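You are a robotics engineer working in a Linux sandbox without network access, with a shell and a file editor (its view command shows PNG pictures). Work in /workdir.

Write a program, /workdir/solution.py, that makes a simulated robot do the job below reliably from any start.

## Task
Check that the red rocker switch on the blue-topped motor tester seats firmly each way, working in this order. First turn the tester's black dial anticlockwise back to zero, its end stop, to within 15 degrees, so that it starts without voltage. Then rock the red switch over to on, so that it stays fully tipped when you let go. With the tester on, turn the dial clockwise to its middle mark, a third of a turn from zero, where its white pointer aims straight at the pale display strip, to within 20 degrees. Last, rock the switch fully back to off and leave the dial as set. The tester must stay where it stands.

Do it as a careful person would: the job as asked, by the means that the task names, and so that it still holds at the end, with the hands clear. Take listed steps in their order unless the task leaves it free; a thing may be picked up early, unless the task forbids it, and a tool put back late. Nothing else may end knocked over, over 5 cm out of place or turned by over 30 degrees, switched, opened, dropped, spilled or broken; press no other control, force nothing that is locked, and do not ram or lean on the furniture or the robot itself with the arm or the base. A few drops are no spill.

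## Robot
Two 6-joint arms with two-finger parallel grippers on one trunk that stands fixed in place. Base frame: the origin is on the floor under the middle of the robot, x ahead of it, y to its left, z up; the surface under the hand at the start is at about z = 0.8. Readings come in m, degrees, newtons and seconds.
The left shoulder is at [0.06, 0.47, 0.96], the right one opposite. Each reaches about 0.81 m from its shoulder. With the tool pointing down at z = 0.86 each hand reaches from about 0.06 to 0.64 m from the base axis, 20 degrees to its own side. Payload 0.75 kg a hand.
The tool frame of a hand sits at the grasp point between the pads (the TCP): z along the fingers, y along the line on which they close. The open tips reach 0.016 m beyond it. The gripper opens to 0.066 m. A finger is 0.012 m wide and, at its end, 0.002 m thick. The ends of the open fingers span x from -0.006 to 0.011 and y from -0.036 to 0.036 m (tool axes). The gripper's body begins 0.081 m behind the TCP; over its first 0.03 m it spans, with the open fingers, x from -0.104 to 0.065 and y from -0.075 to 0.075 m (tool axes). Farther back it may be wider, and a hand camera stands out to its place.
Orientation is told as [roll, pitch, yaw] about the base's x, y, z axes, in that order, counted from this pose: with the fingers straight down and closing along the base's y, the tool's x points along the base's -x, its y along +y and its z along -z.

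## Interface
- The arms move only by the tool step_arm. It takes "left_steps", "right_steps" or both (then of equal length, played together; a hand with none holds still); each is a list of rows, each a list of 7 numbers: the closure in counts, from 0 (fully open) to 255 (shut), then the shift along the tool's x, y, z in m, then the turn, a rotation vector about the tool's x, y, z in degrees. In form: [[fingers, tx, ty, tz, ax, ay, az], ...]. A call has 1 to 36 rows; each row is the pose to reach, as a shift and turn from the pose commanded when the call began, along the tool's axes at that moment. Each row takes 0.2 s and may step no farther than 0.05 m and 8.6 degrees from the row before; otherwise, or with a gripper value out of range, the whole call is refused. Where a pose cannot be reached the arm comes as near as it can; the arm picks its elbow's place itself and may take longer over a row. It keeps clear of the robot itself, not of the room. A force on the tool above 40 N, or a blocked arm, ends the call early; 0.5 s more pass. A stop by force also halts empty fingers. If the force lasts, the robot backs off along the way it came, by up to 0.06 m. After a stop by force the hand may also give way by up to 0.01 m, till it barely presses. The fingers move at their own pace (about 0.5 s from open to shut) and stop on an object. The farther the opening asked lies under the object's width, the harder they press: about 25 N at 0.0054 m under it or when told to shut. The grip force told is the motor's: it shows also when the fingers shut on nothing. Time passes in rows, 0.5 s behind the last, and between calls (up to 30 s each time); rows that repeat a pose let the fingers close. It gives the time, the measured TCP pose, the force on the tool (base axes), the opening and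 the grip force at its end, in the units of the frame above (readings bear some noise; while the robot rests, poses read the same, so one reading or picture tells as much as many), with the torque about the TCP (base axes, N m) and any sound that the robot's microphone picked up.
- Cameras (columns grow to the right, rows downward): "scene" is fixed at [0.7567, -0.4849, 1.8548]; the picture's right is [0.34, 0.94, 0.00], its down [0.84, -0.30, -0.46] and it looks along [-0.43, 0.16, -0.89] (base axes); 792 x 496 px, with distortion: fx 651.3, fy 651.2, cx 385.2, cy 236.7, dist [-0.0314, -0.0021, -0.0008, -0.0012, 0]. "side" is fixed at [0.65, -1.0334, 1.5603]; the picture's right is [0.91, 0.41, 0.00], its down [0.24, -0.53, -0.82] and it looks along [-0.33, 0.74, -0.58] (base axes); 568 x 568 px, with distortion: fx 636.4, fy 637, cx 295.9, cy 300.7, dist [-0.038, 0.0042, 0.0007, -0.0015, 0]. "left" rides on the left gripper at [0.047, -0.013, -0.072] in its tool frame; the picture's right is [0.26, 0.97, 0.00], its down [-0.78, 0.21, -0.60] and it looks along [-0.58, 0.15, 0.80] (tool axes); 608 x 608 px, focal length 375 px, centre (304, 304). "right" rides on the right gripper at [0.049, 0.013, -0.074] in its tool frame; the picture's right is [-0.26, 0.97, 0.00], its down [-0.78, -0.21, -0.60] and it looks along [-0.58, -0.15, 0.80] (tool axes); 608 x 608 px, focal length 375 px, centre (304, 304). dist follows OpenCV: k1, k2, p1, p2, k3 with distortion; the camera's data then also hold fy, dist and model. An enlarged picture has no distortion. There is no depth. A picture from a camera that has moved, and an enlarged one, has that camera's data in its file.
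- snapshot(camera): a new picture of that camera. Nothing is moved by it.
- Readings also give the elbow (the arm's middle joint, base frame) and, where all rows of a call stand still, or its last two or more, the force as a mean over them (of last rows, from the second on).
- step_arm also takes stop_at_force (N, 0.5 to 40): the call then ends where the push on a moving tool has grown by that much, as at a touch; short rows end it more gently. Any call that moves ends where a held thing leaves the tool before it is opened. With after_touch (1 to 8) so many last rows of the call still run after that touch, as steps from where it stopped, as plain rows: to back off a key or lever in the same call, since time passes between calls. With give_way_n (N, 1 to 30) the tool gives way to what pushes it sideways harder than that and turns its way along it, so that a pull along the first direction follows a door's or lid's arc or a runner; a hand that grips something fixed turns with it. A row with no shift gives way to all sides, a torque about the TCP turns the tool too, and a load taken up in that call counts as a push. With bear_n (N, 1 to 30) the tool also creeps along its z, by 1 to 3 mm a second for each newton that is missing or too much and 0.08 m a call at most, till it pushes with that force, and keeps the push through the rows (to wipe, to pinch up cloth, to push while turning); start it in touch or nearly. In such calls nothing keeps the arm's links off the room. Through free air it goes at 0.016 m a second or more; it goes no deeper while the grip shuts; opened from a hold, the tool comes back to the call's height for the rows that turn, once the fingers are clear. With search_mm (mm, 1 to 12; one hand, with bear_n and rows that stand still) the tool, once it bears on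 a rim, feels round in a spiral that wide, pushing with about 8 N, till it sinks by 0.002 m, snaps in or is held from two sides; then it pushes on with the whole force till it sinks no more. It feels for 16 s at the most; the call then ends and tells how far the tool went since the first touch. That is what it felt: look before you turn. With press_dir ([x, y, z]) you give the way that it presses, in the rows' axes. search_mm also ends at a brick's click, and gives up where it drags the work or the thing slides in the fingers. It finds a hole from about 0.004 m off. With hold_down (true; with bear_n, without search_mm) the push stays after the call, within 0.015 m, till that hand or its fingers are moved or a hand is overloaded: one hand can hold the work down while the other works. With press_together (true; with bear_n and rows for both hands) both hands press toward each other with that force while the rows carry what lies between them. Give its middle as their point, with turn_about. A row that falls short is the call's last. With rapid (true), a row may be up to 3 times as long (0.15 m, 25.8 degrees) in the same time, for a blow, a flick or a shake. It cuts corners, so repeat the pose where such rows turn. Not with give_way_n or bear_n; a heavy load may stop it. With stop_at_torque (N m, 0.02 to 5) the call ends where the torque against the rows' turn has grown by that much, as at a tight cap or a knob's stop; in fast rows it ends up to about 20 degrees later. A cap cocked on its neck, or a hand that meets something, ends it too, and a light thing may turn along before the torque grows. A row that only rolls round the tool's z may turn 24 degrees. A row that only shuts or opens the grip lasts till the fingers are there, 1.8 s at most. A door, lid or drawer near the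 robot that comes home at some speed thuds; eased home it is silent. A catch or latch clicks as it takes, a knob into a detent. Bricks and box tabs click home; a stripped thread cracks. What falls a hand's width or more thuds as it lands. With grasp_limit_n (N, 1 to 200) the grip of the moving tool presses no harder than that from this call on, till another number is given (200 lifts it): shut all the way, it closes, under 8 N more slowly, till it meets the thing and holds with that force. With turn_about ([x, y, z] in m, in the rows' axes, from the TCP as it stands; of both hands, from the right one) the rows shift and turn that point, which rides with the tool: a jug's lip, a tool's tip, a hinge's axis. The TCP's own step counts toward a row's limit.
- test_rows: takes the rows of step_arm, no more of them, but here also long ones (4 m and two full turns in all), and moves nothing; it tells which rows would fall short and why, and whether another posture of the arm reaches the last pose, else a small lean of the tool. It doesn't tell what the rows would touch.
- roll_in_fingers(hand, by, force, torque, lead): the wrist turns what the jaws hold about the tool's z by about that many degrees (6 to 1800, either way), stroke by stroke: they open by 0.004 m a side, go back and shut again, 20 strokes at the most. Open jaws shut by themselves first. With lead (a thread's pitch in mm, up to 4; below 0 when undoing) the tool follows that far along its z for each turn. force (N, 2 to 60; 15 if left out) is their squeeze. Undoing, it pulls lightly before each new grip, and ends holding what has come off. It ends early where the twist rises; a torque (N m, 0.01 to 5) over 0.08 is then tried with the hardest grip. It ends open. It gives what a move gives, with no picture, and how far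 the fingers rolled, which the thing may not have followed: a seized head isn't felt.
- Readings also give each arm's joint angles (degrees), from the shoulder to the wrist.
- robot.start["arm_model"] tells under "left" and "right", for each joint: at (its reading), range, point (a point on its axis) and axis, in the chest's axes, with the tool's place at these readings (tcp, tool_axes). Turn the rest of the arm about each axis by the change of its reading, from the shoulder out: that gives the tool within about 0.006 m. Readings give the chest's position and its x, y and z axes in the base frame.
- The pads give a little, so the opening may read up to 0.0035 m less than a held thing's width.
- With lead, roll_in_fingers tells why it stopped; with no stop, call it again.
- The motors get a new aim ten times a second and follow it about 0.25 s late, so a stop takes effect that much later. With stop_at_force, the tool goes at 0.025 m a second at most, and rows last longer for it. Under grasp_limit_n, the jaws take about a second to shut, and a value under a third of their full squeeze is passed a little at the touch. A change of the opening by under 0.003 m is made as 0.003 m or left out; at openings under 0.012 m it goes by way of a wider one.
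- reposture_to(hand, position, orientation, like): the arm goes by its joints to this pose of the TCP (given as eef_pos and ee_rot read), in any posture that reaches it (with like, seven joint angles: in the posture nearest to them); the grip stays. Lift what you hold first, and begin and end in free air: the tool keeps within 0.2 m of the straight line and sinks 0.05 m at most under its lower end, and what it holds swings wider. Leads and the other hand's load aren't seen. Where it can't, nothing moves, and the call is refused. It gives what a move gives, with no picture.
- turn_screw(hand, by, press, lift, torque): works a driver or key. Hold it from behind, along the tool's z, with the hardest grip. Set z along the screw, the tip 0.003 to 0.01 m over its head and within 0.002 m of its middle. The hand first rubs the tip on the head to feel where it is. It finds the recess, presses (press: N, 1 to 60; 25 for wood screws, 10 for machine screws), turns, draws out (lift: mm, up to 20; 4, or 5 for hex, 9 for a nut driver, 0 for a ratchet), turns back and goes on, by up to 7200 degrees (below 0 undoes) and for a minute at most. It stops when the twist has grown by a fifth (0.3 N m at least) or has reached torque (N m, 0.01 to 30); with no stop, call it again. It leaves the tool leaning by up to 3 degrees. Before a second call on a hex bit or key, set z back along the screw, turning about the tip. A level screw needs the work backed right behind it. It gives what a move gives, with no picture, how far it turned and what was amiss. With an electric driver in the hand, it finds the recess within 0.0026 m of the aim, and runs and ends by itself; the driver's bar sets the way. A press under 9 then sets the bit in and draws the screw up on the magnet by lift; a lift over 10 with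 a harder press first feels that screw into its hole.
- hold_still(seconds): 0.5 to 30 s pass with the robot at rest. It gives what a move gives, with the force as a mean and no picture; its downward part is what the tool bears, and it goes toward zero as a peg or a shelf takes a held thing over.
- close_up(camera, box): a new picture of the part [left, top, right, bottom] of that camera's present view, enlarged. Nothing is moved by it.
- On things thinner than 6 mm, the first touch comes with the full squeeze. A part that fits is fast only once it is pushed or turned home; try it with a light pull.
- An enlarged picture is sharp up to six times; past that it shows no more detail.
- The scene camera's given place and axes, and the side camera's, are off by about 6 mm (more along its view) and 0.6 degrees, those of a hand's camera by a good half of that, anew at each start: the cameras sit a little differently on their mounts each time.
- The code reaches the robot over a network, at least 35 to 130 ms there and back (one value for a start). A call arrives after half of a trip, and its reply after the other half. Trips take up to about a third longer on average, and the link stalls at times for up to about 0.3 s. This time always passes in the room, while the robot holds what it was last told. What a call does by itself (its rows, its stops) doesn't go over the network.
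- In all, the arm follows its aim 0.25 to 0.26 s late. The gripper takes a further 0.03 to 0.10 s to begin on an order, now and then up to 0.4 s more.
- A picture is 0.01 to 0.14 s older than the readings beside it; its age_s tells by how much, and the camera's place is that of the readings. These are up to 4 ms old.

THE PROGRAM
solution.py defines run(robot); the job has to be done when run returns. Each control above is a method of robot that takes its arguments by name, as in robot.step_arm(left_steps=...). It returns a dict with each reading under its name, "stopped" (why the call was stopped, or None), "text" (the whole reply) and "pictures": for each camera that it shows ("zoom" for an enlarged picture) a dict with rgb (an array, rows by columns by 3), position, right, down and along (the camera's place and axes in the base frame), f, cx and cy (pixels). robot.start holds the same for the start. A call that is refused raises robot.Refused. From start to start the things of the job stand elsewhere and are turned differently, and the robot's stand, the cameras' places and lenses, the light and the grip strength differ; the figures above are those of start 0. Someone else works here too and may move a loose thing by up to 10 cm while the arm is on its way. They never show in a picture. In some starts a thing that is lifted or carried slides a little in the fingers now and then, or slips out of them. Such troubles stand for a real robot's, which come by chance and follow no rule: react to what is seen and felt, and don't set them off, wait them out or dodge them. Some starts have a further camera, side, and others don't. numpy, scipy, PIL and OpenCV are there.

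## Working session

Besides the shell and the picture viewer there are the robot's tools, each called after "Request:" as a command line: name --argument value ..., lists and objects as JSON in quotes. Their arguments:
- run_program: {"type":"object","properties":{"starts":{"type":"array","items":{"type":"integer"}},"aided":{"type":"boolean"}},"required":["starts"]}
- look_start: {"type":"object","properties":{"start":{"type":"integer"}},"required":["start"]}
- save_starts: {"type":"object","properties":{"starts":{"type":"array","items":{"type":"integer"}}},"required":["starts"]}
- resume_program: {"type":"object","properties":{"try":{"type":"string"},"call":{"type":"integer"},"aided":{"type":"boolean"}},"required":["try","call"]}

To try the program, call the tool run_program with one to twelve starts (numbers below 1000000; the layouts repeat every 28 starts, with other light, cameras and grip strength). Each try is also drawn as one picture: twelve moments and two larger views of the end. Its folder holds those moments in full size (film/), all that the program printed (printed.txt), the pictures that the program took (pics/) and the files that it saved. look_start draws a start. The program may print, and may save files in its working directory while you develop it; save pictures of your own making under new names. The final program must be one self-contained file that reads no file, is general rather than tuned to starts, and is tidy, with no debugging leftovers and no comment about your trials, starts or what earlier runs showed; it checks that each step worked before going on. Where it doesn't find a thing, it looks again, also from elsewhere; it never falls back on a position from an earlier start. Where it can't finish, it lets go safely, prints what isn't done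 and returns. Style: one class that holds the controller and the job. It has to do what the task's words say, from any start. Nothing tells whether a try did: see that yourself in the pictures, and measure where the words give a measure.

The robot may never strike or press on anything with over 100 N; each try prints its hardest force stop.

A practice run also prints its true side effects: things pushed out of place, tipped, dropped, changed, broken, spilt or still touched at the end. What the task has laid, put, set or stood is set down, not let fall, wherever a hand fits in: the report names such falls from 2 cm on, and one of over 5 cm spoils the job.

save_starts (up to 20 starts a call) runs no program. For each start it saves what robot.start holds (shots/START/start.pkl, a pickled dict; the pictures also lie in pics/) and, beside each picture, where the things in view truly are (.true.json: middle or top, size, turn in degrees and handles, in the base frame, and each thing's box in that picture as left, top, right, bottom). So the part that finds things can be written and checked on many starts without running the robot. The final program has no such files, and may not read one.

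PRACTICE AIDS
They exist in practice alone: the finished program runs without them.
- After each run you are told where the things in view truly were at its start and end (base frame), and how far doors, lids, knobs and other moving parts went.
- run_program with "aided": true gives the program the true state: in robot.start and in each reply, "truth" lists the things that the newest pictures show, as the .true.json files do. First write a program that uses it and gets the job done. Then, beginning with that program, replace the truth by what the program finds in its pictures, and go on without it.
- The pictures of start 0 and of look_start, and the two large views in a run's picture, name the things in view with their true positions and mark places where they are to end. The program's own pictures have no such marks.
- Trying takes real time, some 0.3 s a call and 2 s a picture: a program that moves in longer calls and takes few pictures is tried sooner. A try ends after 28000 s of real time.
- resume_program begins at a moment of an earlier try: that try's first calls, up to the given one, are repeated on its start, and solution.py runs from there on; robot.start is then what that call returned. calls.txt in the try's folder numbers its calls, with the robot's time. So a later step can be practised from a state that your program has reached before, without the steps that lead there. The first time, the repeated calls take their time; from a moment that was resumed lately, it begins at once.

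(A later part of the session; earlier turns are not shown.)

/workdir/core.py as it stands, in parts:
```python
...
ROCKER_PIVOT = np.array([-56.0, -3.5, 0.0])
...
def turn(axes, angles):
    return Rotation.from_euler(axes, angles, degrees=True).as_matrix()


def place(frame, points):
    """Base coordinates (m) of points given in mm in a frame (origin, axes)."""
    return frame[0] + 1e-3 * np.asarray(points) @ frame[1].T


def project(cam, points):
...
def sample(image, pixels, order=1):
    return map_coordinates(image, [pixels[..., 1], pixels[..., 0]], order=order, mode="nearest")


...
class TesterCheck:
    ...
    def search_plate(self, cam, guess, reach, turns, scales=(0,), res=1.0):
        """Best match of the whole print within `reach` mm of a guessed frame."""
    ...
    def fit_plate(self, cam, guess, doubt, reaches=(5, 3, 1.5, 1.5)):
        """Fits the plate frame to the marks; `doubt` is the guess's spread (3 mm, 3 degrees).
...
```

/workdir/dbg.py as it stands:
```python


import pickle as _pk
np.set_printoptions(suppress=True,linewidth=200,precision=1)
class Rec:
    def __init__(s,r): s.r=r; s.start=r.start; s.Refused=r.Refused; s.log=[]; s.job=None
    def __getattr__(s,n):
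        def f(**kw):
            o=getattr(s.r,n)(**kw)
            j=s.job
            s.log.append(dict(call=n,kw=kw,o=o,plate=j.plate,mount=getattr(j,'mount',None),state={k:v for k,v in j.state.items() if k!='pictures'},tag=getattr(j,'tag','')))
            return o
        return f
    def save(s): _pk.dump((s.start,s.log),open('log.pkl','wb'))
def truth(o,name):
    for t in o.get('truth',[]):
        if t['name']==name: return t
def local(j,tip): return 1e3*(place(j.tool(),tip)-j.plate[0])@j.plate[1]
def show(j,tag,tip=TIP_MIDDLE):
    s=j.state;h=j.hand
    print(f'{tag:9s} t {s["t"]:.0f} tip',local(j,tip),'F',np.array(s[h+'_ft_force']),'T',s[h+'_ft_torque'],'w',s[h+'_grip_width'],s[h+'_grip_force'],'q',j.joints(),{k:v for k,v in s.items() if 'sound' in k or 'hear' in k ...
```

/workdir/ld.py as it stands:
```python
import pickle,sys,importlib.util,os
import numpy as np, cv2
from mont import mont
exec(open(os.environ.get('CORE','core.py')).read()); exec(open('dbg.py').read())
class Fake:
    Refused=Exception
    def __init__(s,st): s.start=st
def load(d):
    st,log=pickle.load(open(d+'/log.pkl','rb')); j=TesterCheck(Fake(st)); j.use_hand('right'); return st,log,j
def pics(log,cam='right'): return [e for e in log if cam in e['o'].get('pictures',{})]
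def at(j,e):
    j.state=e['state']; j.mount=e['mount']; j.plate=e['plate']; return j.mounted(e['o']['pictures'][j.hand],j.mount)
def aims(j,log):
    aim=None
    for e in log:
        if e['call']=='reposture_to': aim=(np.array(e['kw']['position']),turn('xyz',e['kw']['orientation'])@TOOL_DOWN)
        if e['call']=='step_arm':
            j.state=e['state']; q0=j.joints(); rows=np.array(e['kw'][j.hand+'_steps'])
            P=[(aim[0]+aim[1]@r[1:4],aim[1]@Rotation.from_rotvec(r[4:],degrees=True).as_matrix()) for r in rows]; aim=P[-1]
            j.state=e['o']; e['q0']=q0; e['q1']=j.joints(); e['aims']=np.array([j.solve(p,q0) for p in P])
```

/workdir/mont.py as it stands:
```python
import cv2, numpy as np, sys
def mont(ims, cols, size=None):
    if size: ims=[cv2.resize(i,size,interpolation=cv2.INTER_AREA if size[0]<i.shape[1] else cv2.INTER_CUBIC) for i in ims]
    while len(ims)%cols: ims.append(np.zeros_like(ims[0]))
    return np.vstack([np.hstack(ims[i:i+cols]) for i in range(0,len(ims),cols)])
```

Request:
run_program --starts '[2]' --aided true

```text
start 2: the program crashed; ended at 94 s after 73 calls; force stops 0; side effects: tester switch is still touched; picture: runs/008_start2/film.png
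truly, at the start (base frame, m): volts dial middle [0.609, -0.115, 0.861], turned to 60.0 degrees (shut 0.0, open 240.0); tester power switch middle [0.604, -0.059, 0.855], turned to -12.0 degrees (shut -12.0, open 12.0); left bench drawer middle [0.41, -0.109, 0.691], slid to 0.0 (shut 0.0, open 0.33); motor tester middle [0.63, -0.12, 0.829], turned -90.0 degrees
truly, at the end (base frame, m): volts dial middle [0.609, -0.115, 0.861], turned to 38.0 degrees (shut 0.0, open 240.0); tester power switch middle [0.606, -0.059, 0.855], turned to 12.0 degrees (shut -12.0, open 12.0); motor tester middle [0.63, -0.12, 0.829], turned -90.0 degrees; motor tester cord middle [0.748, 0.033, 0.808]; motor tester plug middle [0.853, 0.05, 0.878], turned -90.0 degrees; left bench drawer middle [0.41, -0.109, 0.691], slid to 0.0 (shut 0.0, open 0.33); plotter mains plug middle [0.912, -0.05, 0.937], turned -90.0 degrees; motor lead plug middle [0.599, -0.425, 0.806], turned 90.0 degrees; motor lead middle [0.718, -0.446, 0.803]
truly, parts that move: volts dial turns from 0 (shut) to 240 (open) degrees: 60 at the start, -0 to 60 on the way, 38 at the end; tester power switch turns from -12 (shut) to 12 (open) degrees: -12 at the start, -12 to 12 on the way, 12 at the end; left bench drawer slides from 0 (shut) to 330 (open) mm: 0 at the start, 0 to 0 on the way, 0 at the end
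115, 0.852] sw -12.0 yaw -90.0 w 0.0358 0.0 F [ 5.  2. -0.]  []
swfar   [-38.2 -18.4  58. ] dial 38.0 [0.609, -0.115, 0.852] sw -12.0 yaw -90.0 w 0.0004 0.1 F [14. 12.  2.]  []
swhov   [-50.5  -1.5  25.3] dial 38.0 [0.609, -0.115, 0.852] sw -12.0 yaw -90.0 w 0.0004 0.0 F [-10.  -9.  -5.]  []
swhov2  [-55.5   2.9  15.5] dial 38.0 [0.609, -0.115, 0.852] sw -12.0 yaw -90.0 w 0.0004 0.0 F [-14. -11.  -4.]  []
p4      [-56.5   2.3  10.5] dial 38.0 [0.609, -0.115, 0.852] sw -12.0 yaw -90.0 w 0.0004 0.0 F [3. 3. 6.]  []
p1      [-56.6   2.5   8.8] dial 38.0 [0.609, -0.115, 0.852] sw -11.3 yaw -90.0 w 0.0006 0.1 F [3. 3. 7.]  []
p-2     [-56.5   3.8   7.6] dial 38.0 [0.609, -0.115, 0.852] sw -0.6 yaw -90.0 w 0.0006 0.7 F [-11.  -8.   5.]  []
p-5     [-57.    4.6   6.4] dial 38.0 [0.609, -0.115, 0.852] sw 12.0 yaw -90.0 w 0.0004 0.1 F [-6. -4.  7.]  ['heard: click']
p-8     [-57.7   5.6   6.4] dial 38.0 [0.609, -0.115, 0.852] sw 12.0 yaw -90.0 w 0.0004 0.0 F [3. 2. 9.]  []
p-11    [-57.8   6.    6.4] dial 38.0 [0.609, -0.115, 0.852] sw 12.0 yaw -90.0 w 0.0004 0.1 F [-13. -10.   8.]  []
p-14    [-58.5   7.1   5.8] dial 38.0 [0.609, -0.115, 0.852] sw 12.0 yaw -90.0 w 0.0004 0.1 F [-0. -1. 10.]  []
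Traceback (most recent call last):
  File "solution.py", line 355, in run
    try: body(j,r)
         ~~~~^^^^^
  File "solution.py", line 390, in body
    j.drive(j.solve(j.pose_for(P+[0,0,12],TIP_CORNER,rs),j.joints())); tr(j,r,'up',TIP_CORNER)
    ~~~~~~~^^^^^^^^^^^^^^^^^^^^^^^^^^^^^^^^^^^^^^^^^^^^^^^^^^^^^^^^^^
  File "solution.py", line 194, in drive
    self.play([*np.linspace(q + lead, goal + lead, count + 1), goal + lead, goal + lead, goal + slack])
    ~~~~~~~~~^^^^^^^^^^^^^^^^^^^^^^^^^^^^^^^^^^^^^^^^^^^^^^^^^^^^^^^^^^^^^^^^^^^^^^^^^^^^^^^^^^^^^^^^^^
  File "solution.py", line 183, in play
    self.take(self.robot.step_arm(**{f"{self.hand}_steps": rows}, **options))
              ~~~~~~~~~~~~~~~~~~~^^^^^^^^^^^^^^^^^^^^^^^^^^^^^^^^^^^^^^^^^^^
  File "solution.py", line 340, in f
    o=getattr(s.r,n)(**kw)
Refused: row 1 steps farther than a row can; nothing moved
```

```bash
cd /workdir; head -20 runs/008_start2/printed.txt; python3 - <<'E'
from ld import *
st,log,j=load('runs/008_start2')
P=pics(log); print([(i,e['tag']) for i,e in enumerate(P)]); print(list(P[-4]['state']))
cv2.imwrite('view/a.png',mont([P[k]['o']['pictures']['right']['rgb'][:400,:,::-1] for k in (2,3,4,19,20,25)],3))
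E
```

```text
cal True [ 4.1  1.2 -1.3  0.2]
hover   [ 10.  -11.2  46.4] dial 60.0 [0.609, -0.115, 0.852] sw -12.0 yaw -90.0 w 0.036 0.0 F [14.  8.  2.]  []
at      [ 0.4  0.3 13.5] dial 60.0 [0.609, -0.115, 0.852] sw -12.0 yaw -90.0 w 0.036 0.0 F [13.  9.  1.]  []
grip    [ 1.2  0.8 13.2] dial 59.1 [0.609, -0.115, 0.852] sw -12.0 yaw -90.0 w 0.0249 6.0 F [12.  8.  1.]  []
turned  [ 0.5 -0.3 13.9] dial 23.5 [0.609, -0.115, 0.852] sw -12.0 yaw -90.0 w 0.0231 7.2 F [13. 10.  4.]  []
open    [ 0.5 -0.3 13.8] dial 23.5 [0.609, -0.115, 0.852] sw -12.0 yaw -90.0 w 0.0362 0.1 F [4. 2. 2.]  []
at      [ 0.1 -2.  12.6] dial 23.5 [0.609, -0.115, 0.852] sw -12.0 yaw -90.0 w 0.0362 0.0 F [17. 12.  1.]  []
grip    [ 1.6 -0.9 11.9] dial 22.6 [0.609, -0.115, 0.852] sw -12.0 yaw -90.0 w 0.0252 4.7 F [20. 12.  2.]  []
turned  [ 1.4 -0.8 13.8] dial -0.0 [0.608, -0.115, 0.852] sw -12.0 yaw -90.0 w 0.0232 3.7 F [10.  7.  1.]  []
open    [ 1.3 -0.8 13.8] dial 1.6 [0.608, -0.115, 0.852] sw -12.0 yaw -90.0 w 0.0362 0.0 F [11.  6. -0.]  []
at      [-0.8 -0.2 13.7] dial 1.6 [0.608, -0.115, 0.852] sw -12.0 yaw -90.0 w 0.0362 0.1 F [13.  9.  1.]  []
grip    [ 1.   0.4 13.8] dial 1.1 [0.609, -0.115, 0.852] sw -12.0 yaw -90.0 w 0.0244 3.4 F [8. 6. 0.]  []
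turned  [-0.1  0.5 14.2] dial -0.0 [0.608, -0.115, 0.852] sw -12.0 yaw -90.0 w 0.0232 6.1 F [17. 12.  1.]  []
open    [-0.2  0.4 14.1] dial 1.0 [0.608, -0.115, 0.852] sw -12.0 yaw -90.0 w 0.0362 0.0 F [5. 2. 1.]  []
at      [-0.4 -0.  14.9] dial 1.0 [0.608, -0.115, 0.852] sw -12.0 yaw -90.0 w 0.0362 0.1 F [14. 11.  2.]  []
grip    [ 0.5 -0.  14.3] dial 1.8 [0.609, -0.115, 0.852] sw -12.0 yaw -90.0 w 0.0231 9.7 F [17. 11.  4.]  []
turned  [ 0.8 -0.8 14.6] dial 38.0 [0.609, -0.115, 0.852] sw -12.0 yaw -90.0 w 0.0229 8.4 F [15. 10.  3.]  []
open    [ 0.9 -0.8 14.6] dial 38.0 [0.609, -0.115, 0.852] sw -12.0 yaw -90.0 w 0.0358 0.0 F [4. 3. 0.]  []
back    [ 11.6 -18.   59.9] dial 38.0 [0.609, -0.115, 0.852] sw -12.0 yaw -90.0 w 0.0358 0.0 F [ 5.  2. -0.]  []
swfar   [-38.2 -18.4  58. ] dial 38.0 [0.609, -0.115, 0.852] sw -12.0 yaw -90.0 w 0.0004 0.1 F [14. 12.  2.]  []
[(0, ''), (1, 'hover'), (2, 'at'), (3, 'grip'), (4, 'turned'), (5, 'open'), (6, 'at'), (7, 'grip'), (8, 'turned'), (9, 'open'), (10, 'at'), (11, 'grip'), (12, 'turned'), (13, 'open'), (14, 'at'), (15, 'grip'), (16, 'turned'), (17, 'open'), (18, 'back'), (19, 'swfar'), (20, 'swhov'), (21, 'swhov2'), (22, 'p4'), (23, 'p1'), (24, 'p-2'), (25, 'p-5'), (26, 'p-8'), (27, 'p-11'), (28, 'p-14')]
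['stopped', 'text', 't', 'left_eef_pos', 'left_ee_rot', 'left_ft_force', 'left_ft_torque', 'left_grip_width', 'left_grip_force', 'left_joint angles', 'left_elbow', 'right_eef_pos', 'right_ee_rot', 'right_ft_force', 'right_ft_torque', 'right_grip_width', 'right_grip_force', 'right_joint angles', 'right_elbow', "right joints allow a turn about the tool's z of", 'chest position', 'chest axes', 'heard', 'truth']
```

View /workdir/view/a.png

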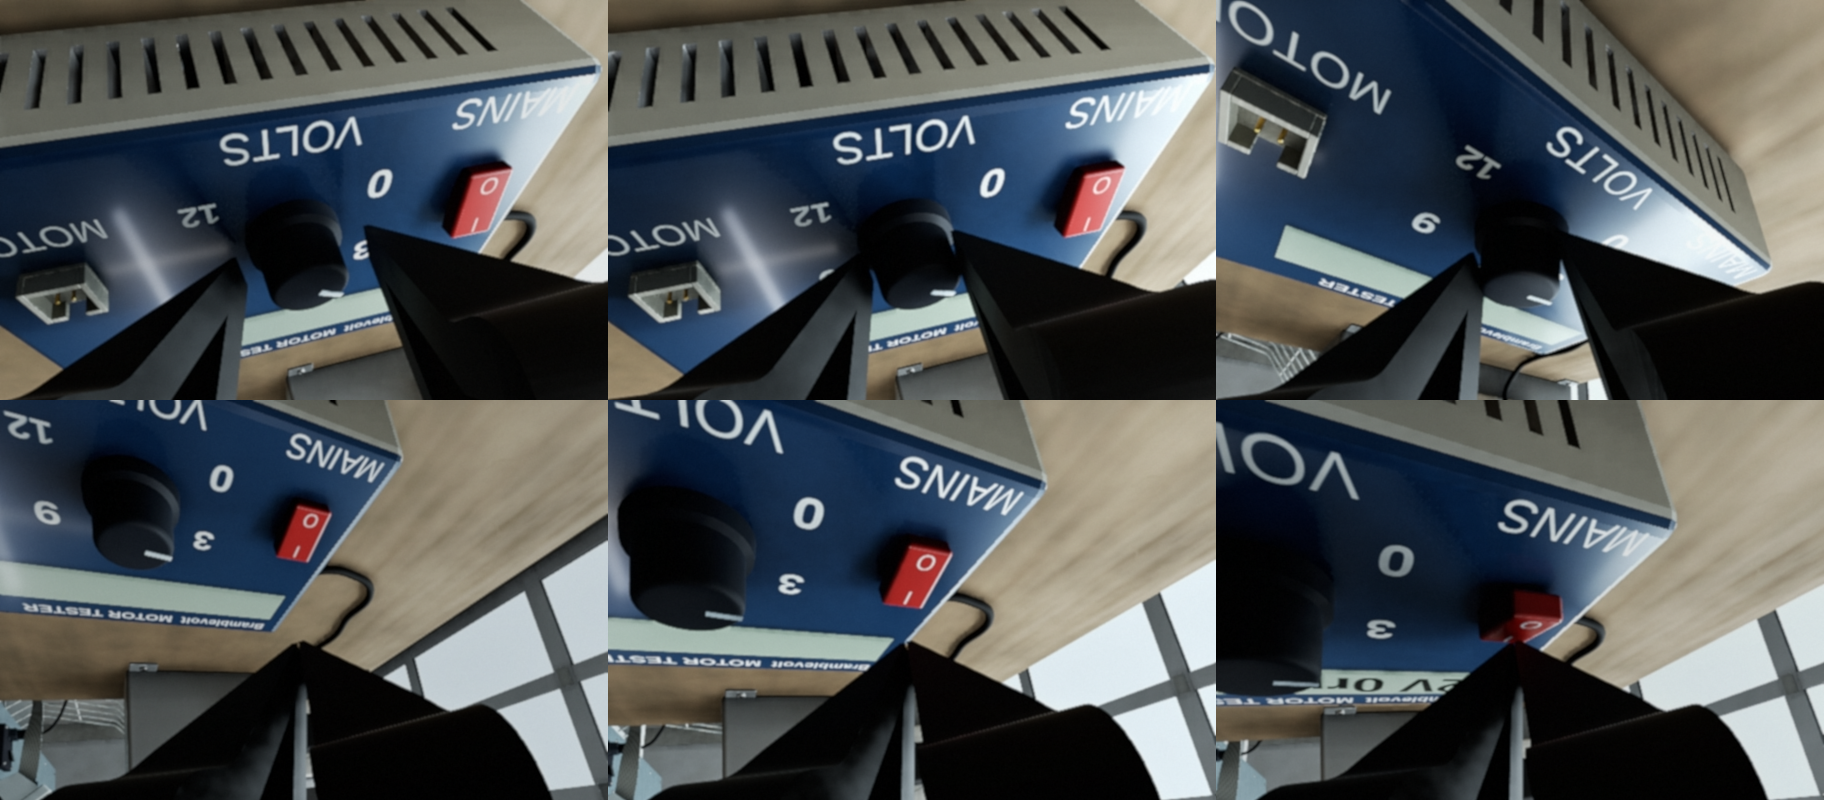

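```bash
cd /workdir; cat > rd.py <<'E'
from ld import *
def ncc(v,m):
    v=v-v.mean(-1,keepdims=True); m=(m-m.mean())/np.linalg.norm(m-m.mean())
    return v@m/np.sqrt((v*v).sum(-1)+v.shape[-1]*9)
def read_dial(j,cam,top=18.0,inner=3.3,pen=.03):
    grey=cam['rgb'].mean(2,dtype=np.float32)
    u,v=(a.ravel() for a in np.meshgrid(np.arange(.5,9.6,.5),np.arange(-2.4,2.5,.4)))
    bar=np.clip((1.2-np.abs(v))/.6,0,1)*np.clip(u-inner+.5,0,1)
    ang=np.arange(-60,300,1.); a=np.radians(210-ang)[:,None]
    best=(-1,)
    for dz in np.arange(-1.5,1.6,.25):
        P=np.stack([u*np.cos(a)-v*np.sin(a),u*np.sin(a)+v*np.cos(a),np.full((len(a),len(u)),top+dz)],-1)
        s=ncc(sample(grey,project(cam,place(j.plate,P))),bar)-pen*dz*dz
        if s.max()>best[0]: best=(s.max(),ang[s.argmax()],dz)
    return best
def box(a,dims):
    w,l,h=dims; R=turn('x',-a)
    return ROCKER_PIVOT+np.array([[x,y,z] for z in(h,0) for x,y in((-w,-l),(w,-l),(w,l),(-w,l))])@R.T
if __name__=='__main__':
    ims=[]
    for d in sys.argv[1:]:
        st,log,j=load(d)
        for i,e in enumerate(pics(log)):
            cam=at(j,e); t=truth(e['o'],'volts dial'); s=truth(e['o'],'tester power switch')
            if i==0: j.plate=j.search_plate(cam,j.plate,35,(-4,0,4),(-.1,-.05,0,.05,.1))
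            j.plate,n=j.fit_plate(cam,j.plate,(3,3,3,.7,.7,.7) if i else (30,30,30,5,5,5))
            r=read_dial(j,cam); print(i,e['tag'],n,t and t['now'],f'score {r[0]:.2f} err {r[1]-t["now"]:.1f} dz {r[2]}')
            if i in (1,2,19,20,21,25) and '008' in d:
                im=cv2.resize(cam['rgb'][...,::-1],None,fx=4,fy=4,interpolation=cv2.INTER_CUBIC)
                u=(project(cam,place(j.plate,box(s['now'],(7,11.5,7.3))))+.5)*4
                for k in (0,4): cv2.polylines(im,[u[k:k+4].astype('i4')],True,(0,255,0),1)
                R=turn('x',-s['now']); c=np.linspace(0,6.28,12)
                for p in [(2.2*np.cos(x),-7+2.2*np.sin(x),7.3) for x in c]+[(0,y,7.3) for y in (4.5,7,9.5)]:
                    cv2.circle(im,tuple(((project(cam,place(j.plate,ROCKER_PIVOT+R@p))+.5)*4).astype(int)),2,(255,255,0),-1)
                ims.append(cv2.getRectSubPix(im,(400,400),tuple(u.mean(0))))
    cv2.imwrite('view/a.png',mont(ims,3))
E
python3 rd.py runs/008_start2 runs/006_start7 | paste - - 
```

```text
0  25 60.0 score 0.85 err 6.0 dz 0.75	1 hover 21 60.0 score 0.86 err 6.0 dz 1.0
2 at 15 60.0 score 0.79 err 9.0 dz 1.25	3 grip 15 59.1 score 0.76 err 6.9 dz 1.5
4 turned 15 23.5 score 0.79 err 7.5 dz 1.5	5 open 15 23.5 score 0.80 err 7.5 dz 1.5
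6 at 16 23.5 score 0.75 err 9.5 dz 1.5	7 grip 15 22.6 score 0.75 err 9.4 dz 1.5
8 turned 15 -0.0 score 0.76 err 9.0 dz 1.5	9 open 15 1.6 score 0.77 err 9.4 dz 1.5
10 at 15 1.6 score 0.73 err 8.4 dz 1.5	11 grip 15 1.1 score 0.64 err 8.9 dz 1.5
12 turned 15 -0.0 score 0.77 err 9.0 dz 1.5	13 open 16 1.0 score 0.77 err 9.0 dz 1.5
14 at 16 1.0 score 0.77 err 8.0 dz 1.5	15 grip 15 1.8 score 0.77 err 9.2 dz 1.5
16 turned 15 38.0 score 0.78 err 8.0 dz 1.5	17 open 16 38.0 score 0.77 err 9.0 dz 1.5
18 back 23 38.0 score 0.83 err 8.0 dz 1.0	19 swfar 11 38.0 score 0.78 err 10.0 dz 1.25
20 swhov 9 38.0 score 0.71 err 13.0 dz 1.5	21 swhov2 8 38.0 score 0.68 err 15.0 dz 1.5
22 p4 9 38.0 score 0.67 err 15.0 dz 1.5	23 p1 9 38.0 score 0.66 err 16.0 dz 1.5
24 p-2 9 38.0 score 0.66 err 17.0 dz 1.5	25 p-5 9 38.0 score 0.64 err 17.0 dz 1.5
26 p-8 8 38.0 score 0.62 err 19.0 dz 1.5	27 p-11 8 38.0 score 0.60 err 20.0 dz 1.5
28 p-14 8 38.0 score 0.61 err 20.0 dz 1.5	0  25 60.0 score 0.88 err 4.0 dz 1.25
1  14 60.0 score 0.89 err 5.0 dz 1.25	2  17 60.0 score 0.88 err 5.0 dz 1.25
3  18 60.0 score 0.88 err 4.0 dz 1.5	4  17 60.0 score 0.88 err 4.0 dz 1.5
5  18 60.0 score 0.87 err 4.0 dz 1.5	6  14 60.0 score 0.89 err 5.0 dz 1.25
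7  0 60.0 score 0.93 err -3.0 dz -0.75	
```

View /workdir/view/a.png

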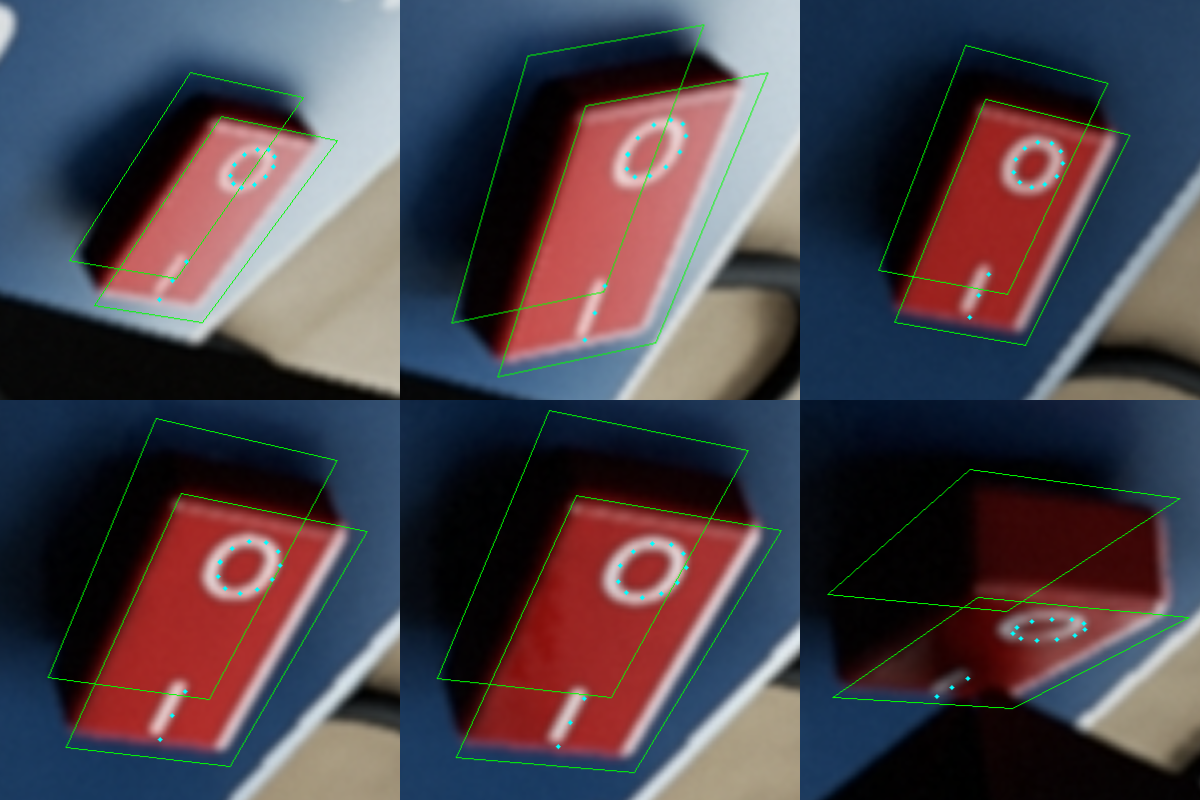

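```bash
cd /workdir; ls; cat core.py
```

```text
an1.py
an2.py
an3.py
core.py
dbg.py
e1.py
e2.py
e3.py
e4.py
e5.py
explib.py
fingV.npy
gen_model.py
kin.py
ld.py
meas.py
mk.sh
model.py
mont.py
pics
rd.py
rect.py
runs
shots
solution.py
start0
summ.py
t1.py
t2.py
t3.py
t4.py
t5.py
tips.npy
view
vis.py
"""Checks the rocker switch of the motor tester: dial to zero, switch on, dial to 6, switch off."""
import cv2
import numpy as np
from scipy.ndimage import map_coordinates
from scipy.optimize import least_squares
from scipy.spatial.transform import Rotation

# The tester, in its plate frame (mm): origin on the dial's axis in the blue top,
# x along the print, y toward the display strip, z up.
GLYPHS = [  # character, middle x, middle y, width, height, stroke
    ("0", -24.2, -14.0, 6.4, 9.3, 1.7), ("3", -24.2, 14.0, 6.6, 9.3, 1.7),
    ("6", 0.0, 28.2, 6.5, 9.4, 1.7), ("9", 24.2, 14.0, 6.4, 9.3, 1.7),
    ("1", 21.3, -14.2, 2.9, 6.3, 1.2), ("2", 26.6, -14.1, 4.4, 6.4, 1.2),
    ("M", 49.6, -15.7, 6.2, 6.4, 0.9), ("O", 56.9, -15.7, 6.2, 6.6, 0.9),
    ("T", 63.1, -15.7, 5.2, 6.2, 0.9), ("O", 69.1, -15.7, 6.3, 6.6, 0.9),
    ("R", 76.0, -15.8, 5.3, 6.3, 0.9),
    ("M", -68.2, -31.3, 7.5, 7.3, 1.0), ("A", -60.4, -31.3, 7.3, 7.3, 1.0),
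    ("I", -55.5, -31.3, 1.1, 7.3, 1.0), ("N", -50.0, -31.3, 6.3, 7.3, 1.0),
    ("S", -42.8, -31.3, 6.1, 7.7, 1.0),
    ("V", -13.3, -31.3, 6.6, 7.3, 1.0), ("O", -6.0, -31.4, 7.0, 7.7, 1.0),
    ("L", 1.1, -31.4, 4.9, 7.3, 1.0), ("T", 6.1, -31.4, 5.9, 7.3, 1.0),
    ("S", 12.7, -31.4, 6.0, 7.7, 1.0),
]
STRIP = (-68.8, 41.4, 56.0, 63.6)  # left, bottom, right, top
SHEET = (-90, -50, 100, 80)        # the area drawn of the plate
PLATE_HEIGHT = 0.052               # m over the bench
BENCH_Z = 0.8
KNOB_TOP = 18.0
ROCKER_PIVOT = np.array([-56.0, -3.5, 0.0])

# The gripper, in the tool frame (mm). Outline edges of each finger's end, with y
# counted outward from its pad; the first set is the finger farther from the camera.
FINGER_EDGES = np.array([
    [[[10.3, 6, 4.3], [7.6, 2.5, 15.8]], [[6.5, .4, 18.3], [0, .4, 18.3]], [[-3.6, .4, 15.8], [-6.4, .4, 2.3]]],
    [[[10.6, 6, 4.3], [7.8, 2.5, 15.8]], [[6.5, .4, 18.3], [0, .4, 18.3]], [[-3.3, .4, 15.8], [-4.4, .4, 2.3]]],
])
TIP_MIDDLE = np.array([2.3, 0, 17.5])
TIP_CORNER = np.array([7.5, 0, 17.5])  # lowest point of the leaning fingers
TOOL_DOWN = np.diag([-1.0, 1.0, -1.0])
JOINTS = [0, 1, 3, 4, 5, 6]  # the readings' entries that are real joints
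MIN_BEND = 42                # degrees kept in the elbow, where the arm is well behaved


class Trouble(Exception):
    """A step cannot go on as planned."""


def turn(axes, angles):
    return Rotation.from_euler(axes, angles, degrees=True).as_matrix()


def place(frame, points):
    """Base coordinates (m) of points given in mm in a frame (origin, axes)."""
    return frame[0] + 1e-3 * np.asarray(points) @ frame[1].T


def project(cam, points):
    d = points - cam["position"]
    depth = np.maximum(d @ cam["along"], 1e-3)
    x, y = d @ cam["right"] / depth, d @ cam["down"] / depth
    if cam.get("dist") is not None:
        k1, k2, p1, p2, k3 = cam["dist"]
        r = np.minimum(x * x + y * y, 1.5)
        s = 1 + r * (k1 + r * (k2 + r * k3))
        x, y = (x * s + 2 * p1 * x * y + p2 * (r + 2 * x * x),
                y * s + 2 * p2 * x * y + p1 * (r + 2 * y * y))
    return np.stack([cam["cx"] + cam["f"] * x, cam["cy"] + cam.get("fy", cam["f"]) * y], -1) - 0.5


def sample(image, pixels, order=1):
    return map_coordinates(image, [pixels[..., 1], pixels[..., 0]], order=order, mode="nearest")


def flatten(cam, image, frame, area, res):
    """The picture as seen square on a frame's xy plane, and where the picture covers it."""
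    x, y = np.meshgrid(np.arange(area[0], area[2], res) + res / 2, np.arange(area[3], area[1], -res) - res / 2)
    uv = project(cam, place(frame, np.stack([x, y, 0 * x], -1))).astype(np.float32)
    covered = ((uv >= 0) & (uv <= np.array(image.shape[1::-1]) - 1)).all(-1)
    return cv2.remap(image, uv[..., 0], uv[..., 1], cv2.INTER_LINEAR, borderMode=cv2.BORDER_REPLICATE), covered


def blur(image, sigma):
    return cv2.GaussianBlur(image, (0, 0), sigma)


def detail(image, res):
    """Print-sized detail, scaled to the local contrast."""
    band = blur(image, 0.9 / res) - blur(image, 3.5 / res)
    return band / np.sqrt(blur(band * band, 5 / res) + 25)


class TesterCheck:
    def __init__(self, robot):
        self.robot = robot
        self.state = robot.start
        self.sheet = self.draw_plate()
        self.plate = None  # the plate frame as the newest picture shows it
        self.closure = 0

    # ---------------------------------------------------------------- arm model

    def use_hand(self, hand):
        self.hand = hand
        model = self.robot.start["arm_model"][hand]
        chest, axes = np.array(self.state["chest position"]), np.array(self.state["chest axes"])
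        self.home = np.array(model["at"])[JOINTS]
        self.pivots = chest + np.array(model["point"])[JOINTS] @ axes
        self.axes = np.array(model["axis"])[JOINTS] @ axes
        self.axes /= np.linalg.norm(self.axes, axis=1, keepdims=True)
        self.home_tool = (chest + np.array(model["tcp"]) @ axes,
                          Rotation.from_matrix((np.array(model["tool_axes"]) @ axes).T).as_matrix())
        # How far each joint's aim must lead it (degrees) to move it down or up its scale.
        self.lead = np.array([[-0.1, -3.0, -0.9, -0.25, -0.4, -0.15], [0.1, -0.35, 0.6, 0.25, 0.1, 0.15]])
        self.aim = None  # the commanded pose
        self.mount = np.zeros(4)  # hand camera's error: shift (mm, tool axes) and roll (degrees)

    def tool(self):
        return np.array(self.state[f"{self.hand}_eef_pos"]), turn("xyz", self.state[f"{self.hand}_ee_rot"]) @ TOOL_DOWN

    def joints(self):
        return self.solve(self.tool(), np.array(self.state[f"{self.hand}_joint angles"])[JOINTS])

    def forward(self, q):
        """Tool pose and Jacobian at these joint angles."""
        rot, shift, lines = np.eye(3), np.zeros(3), []
        for axis, pivot, angle in zip(self.axes, self.pivots, q - self.home):
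            lines.append((rot @ axis, rot @ pivot + shift))
            step = Rotation.from_rotvec(axis * angle, degrees=True).as_matrix()
            shift, rot = shift + rot @ (pivot - step @ pivot), rot @ step
        tcp = rot @ self.home_tool[0] + shift
        return (tcp, rot @ self.home_tool[1]), np.array([np.r_[np.cross(a, tcp - p), a] for a, p in lines]).T

    def solve(self, pose, q):
        q = np.array(q, float)
        for _ in range(80):
            (tcp, rot), jac = self.forward(q)
            miss = np.r_[pose[0] - tcp, Rotation.from_matrix(pose[1] @ rot.T).as_rotvec()]
            if np.abs(miss).max() < 1e-5:
                return q
            step = np.degrees(np.linalg.solve(jac.T @ jac + 1e-6 * np.eye(6), jac.T @ miss))
            q += step * min(1, 10 / np.abs(step).max())
        raise Trouble("a pose is out of reach")

    def leaning(self, point, tip, least=22):
        """The most upright tool axes with which `tip` reaches a plate point at a good elbow bend."""
        target = place(self.plate, point)
        shoulder, elbow, wrist = self.pivots[[1, 2, 4]]
        reach = (np.linalg.norm(elbow - shoulder) + np.linalg.norm(wrist - elbow)) * np.cos(np.radians(MIN_BEND / 2))
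        hand_length = np.linalg.norm(self.home_tool[0] - wrist)
        out = (target - shoulder) @ self.plate[1]
        for lean in np.arange(least, 58, 0.5):
            rot = self.plate[1] @ turn("yz", [-lean, np.degrees(np.arctan2(out[1], out[0]))]) @ TOOL_DOWN
            if np.linalg.norm(target - rot @ (1e-3 * tip + [0, 0, hand_length]) - shoulder) < reach:
                return rot
        raise Trouble("the tester is out of reach")

    def pose_for(self, point, tip, rot):
        return place(self.plate, point) - 1e-3 * rot @ tip, rot

    # ------------------------------------------------------------------- motion

    def take(self, reply):
        self.state = reply
        if reply["stopped"]:
            self.aim = None
            raise Trouble(f"the arm stopped: {reply['stopped']}")

    def travel(self, pose):
        """Goes through free air to a pose; this also fixes the commanded pose."""
        like = np.insert(self.solve(pose, self.joints()), 2, 0)
        angles = Rotation.from_matrix(pose[1] @ TOOL_DOWN).as_euler("xyz", degrees=True)
        self.take(self.robot.reposture_to(hand=self.hand, position=pose[0].tolist(),
                                          orientation=angles.tolist(), like=like.tolist()))
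        self.aim = pose

    def play(self, aims, **options):
        """Sends one row for each set of joint aims."""
        poses = [self.forward(q)[0] for q in aims]
        start, rot = self.aim
        rows = [[self.closure, *((p - start) @ rot).tolist(),
                 *Rotation.from_matrix(rot.T @ r).as_rotvec(degrees=True).tolist()] for p, r in poses]
        self.aim = poses[-1]
        self.take(self.robot.step_arm(**{f"{self.hand}_steps": rows}, **options))

    def drive(self, goal, pace=0.015):
        """Moves the joints to `goal`, leading each by its friction, and leaves them without strain."""
        q = self.joints()
        moves = np.abs(goal - q) > 0.06
        side = (goal > q).astype(int)
        slack = self.lead.mean(0)
        lead = np.where(moves, self.lead[side, range(6)], slack)
        distance = np.linalg.norm(self.forward(goal)[0][0] - self.tool()[0])
        count = int(min(30, max(distance / pace, np.abs(goal - q).max() / 4)) + 1)
        self.play([*np.linspace(q + lead, goal + lead, count + 1), goal + lead, goal + lead, goal + slack])
        short = np.clip(goal - self.joints(), -0.6, 0.6)
        self.lead[side, range(6)] += 0.6 * short * moves

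    def settle(self, pose, within=1.2, tries=6):
        """Brings the read pose to `pose`; gives what is left (mm)."""
        goal = self.solve(pose, self.joints())
        for _ in range(tries):
            self.drive(goal)
            left = 1e3 * np.linalg.norm(self.tool()[0] - pose[0])
            if left < within:
                break
        return left

    # ------------------------------------------------------------------- vision

    @staticmethod
    def draw_plate():
        """The plate's print at 0.1 mm a pixel."""
        def pixel(x, y):
            return round(10 * (x - SHEET[0])), round(10 * (SHEET[3] - y))

        sheet = np.zeros(pixel(SHEET[2], SHEET[1])[::-1], np.uint8)
        for char, x, y, width, height, stroke in GLYPHS:
            glyph = cv2.putText(np.zeros((200, 200), np.uint8), char, (30, 170), cv2.FONT_HERSHEY_SIMPLEX, 6, 255)
            rows, cols = ((v - (v.min() + v.max()) / 2) / max(np.ptp(v), 1) for v in np.nonzero(glyph))
            for row, col in zip(rows, cols):
                cv2.circle(sheet, pixel(x + col * (width - stroke), y - row * (height - stroke)), round(5 * stroke), 255, -1)
        cv2.rectangle(sheet, pixel(*STRIP[:2]), pixel(*STRIP[2:]), 200, -1)
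        return sheet.astype(np.float32)

    def sheet_at(self, res):
        return cv2.resize(self.sheet, None, fx=0.1 / res, fy=0.1 / res, interpolation=cv2.INTER_AREA)

    def search_plate(self, cam, guess, reach, turns, scales=(0,), res=1.0):
        """Best match of the whole print within `reach` mm of a guessed frame."""
        red = cam["rgb"][..., 0].astype(np.float32)
        model = detail(self.sheet_at(res), res)
        area = np.add(SHEET, [-reach, -reach, reach, reach])
        best, found = -np.inf, None
        for angle in turns:
            for scale in scales:
                frame = guess[0] + scale * (cam["position"] - guess[0]), guess[1] @ turn("z", angle)
                flat, covered = flatten(cam, red, frame, area, res)
                _, score, _, (col, row) = cv2.minMaxLoc(cv2.matchTemplate(detail(flat, res) * covered, model, cv2.TM_CCORR))
                if score > best:
                    best, found = score, (place(frame, [col * res - reach, reach - row * res, 0]), frame[1])
        return found

    def match_marks(self, cam, frame, reach, res=0.25):
        """Plate points, their pixels and weights, for each mark found within `reach` mm."""
        def peak(a):
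            return (a[0] - a[2]) / (2 * (a[0] - 2 * a[1] + a[2]) - 1e-9)

        flat, covered = flatten(cam, cam["rgb"][..., 0].astype(np.float32), frame, SHEET, res)
        model, n = blur(self.sheet_at(res), 0.4 / res), round(reach / res)
        marks = [(x, y, max(w / 2 + 1.5, 4.5), h / 2 + 1.2) for _, x, y, w, h, _ in GLYPHS]
        marks += [(x, y, 5, 5) for x in STRIP[::2] for y in STRIP[1::2]]
        found = []
        for x, y, w, h in marks:
            c0, c1, r0, r1 = (round(v / res) for v in (x - w - SHEET[0], x + w - SHEET[0], SHEET[3] - y - h, SHEET[3] - y + h))
            scores = cv2.matchTemplate(flat[r0 - n:r1 + n, c0 - n:c1 + n], model[r0:r1, c0:c1], cv2.TM_CCOEFF_NORMED)
            _, score, _, (col, row) = cv2.minMaxLoc(scores)
            if covered[r0:r1, c0:c1].all() and score > 0.6 and 0 < row < 2 * n and 0 < col < 2 * n:
                dx, dy = col - n + peak(scores[row, col - 1:col + 2]), row - n + peak(scores[row - 1:row + 2, col])
                pixel = project(cam, place(frame, [x + dx * res, y - dy * res, 0]))
                found.append([x, y, 0, *pixel, min(1, (score - 0.45) / 0.35)])
        return np.split(np.reshape(found, (-1, 6)), [3, 5], axis=1)

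    def fit_plate(self, cam, guess, doubt, reaches=(5, 3, 1.5, 1.5)):
        """Fits the plate frame to the marks; `doubt` is the guess's spread (3 mm, 3 degrees).

        Gives the frame and the number of marks that agree with it."""
        def moved(v):
            return guess[0] + 1e-3 * v[:3], Rotation.from_rotvec(v[3:], degrees=True).as_matrix() @ guess[1]

        def misses(v):
            return project(cam, place(moved(v), points)) - pixels

        v = np.zeros(6)
        for reach in reaches:
            points, pixels, quality = self.match_marks(cam, moved(v), reach)
            if len(points) < 4:
                return guess, 0
            weight = quality
            for spread in (3 * reach, 1.5 * reach, 1, 1):
                v = least_squares(lambda v: np.r_[(weight * misses(v) / 0.6).ravel(), v / doubt], v).x
                weight = quality / np.hypot(1, np.linalg.norm(misses(v), axis=1, keepdims=True) / spread) ** 2
        return moved(v), int((np.linalg.norm(misses(v), axis=1) < 1.5).sum())

    def mounted(self, cam, mount):
        """The hand camera's data, corrected by a mount error."""
        roll = Rotation.from_rotvec(cam["along"] * mount[3], degrees=True).as_matrix()
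        return {**cam, "position": cam["position"] + 1e-3 * self.tool()[1] @ mount[:3],
                "right": roll @ cam["right"], "down": roll @ cam["down"]}

    def calibrate_camera(self, cam):
        """Finds the hand camera's mount error from the open fingers' outlines; tells if they fit."""
        tool, grey = self.tool(), blur(cam["rgb"].mean(2, dtype=np.float32), 1.0)
        near = np.sign((cam["position"] - tool[0]) @ tool[1][:, 1])
        points, normals = [], []
        for side, edges in zip((-near, near), FINGER_EDGES):
            for edge in (edges + [0, 500 * self.state[f"{self.hand}_grip_width"], 0]) * [1, side, 1]:
                dx, dy = np.diff(project(cam, place(tool, edge)), axis=0)[0]
                points.extend(np.linspace(*edge, 8))
                normals.extend([side * np.array([-dy, dx]) / np.hypot(dx, dy)] * 8)
        points, normals = np.array(points), np.array(normals)

        def outline(mount):
            return project(self.mounted(cam, mount), place(tool, points))

        shifts = np.stack(np.meshgrid(*[np.arange(-12, 12.1, 0.8)] * 3), -1).reshape(-1, 3)
        pixels, tone = project(cam, place(tool, points - shifts[:, None])), np.sqrt(grey)
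        contrast = sample(tone, pixels + 3 * normals) - sample(tone, pixels - 3 * normals)
        mount = np.r_[shifts[np.minimum(contrast, 5).mean(1).argmax()], 0]
        for reach in (6, 3):
            across = outline(mount) + np.arange(-reach, reach, 0.2)[:, None, None] * normals
            rise = np.gradient(sample(grey, across, order=3), 0.2, axis=0)
            edge, clear = across[rise.argmax(0), range(len(points))], rise.max(0) > 3
            fit = least_squares(lambda m: np.r_[((outline(m) - edge) * normals).sum(1) * clear, m / [20, 20, 20, 1]],
                                mount, loss="soft_l1", f_scale=0.5)
            mount = fit.x
        good = (clear & (np.abs(fit.fun[:-4]) < 1)).reshape(6, -1).mean(1).min() > 0.6
        if good:
            self.mount = mount
        return good

    def picture(self):
        return self.mounted(self.robot.snapshot(camera=self.hand)["pictures"][self.hand], self.mount)

    def look(self, doubt=(3, 3, 3, 0.7, 0.7, 0.7)):
        """Takes a hand camera picture and updates the plate frame from it."""
        cam = self.picture()
        frame, marks = self.fit_plate(cam, self.plate, doubt)
        if marks < 7:
            raise Trouble("the hand camera does not find the tester's print")
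        self.plate = frame
        return cam
```

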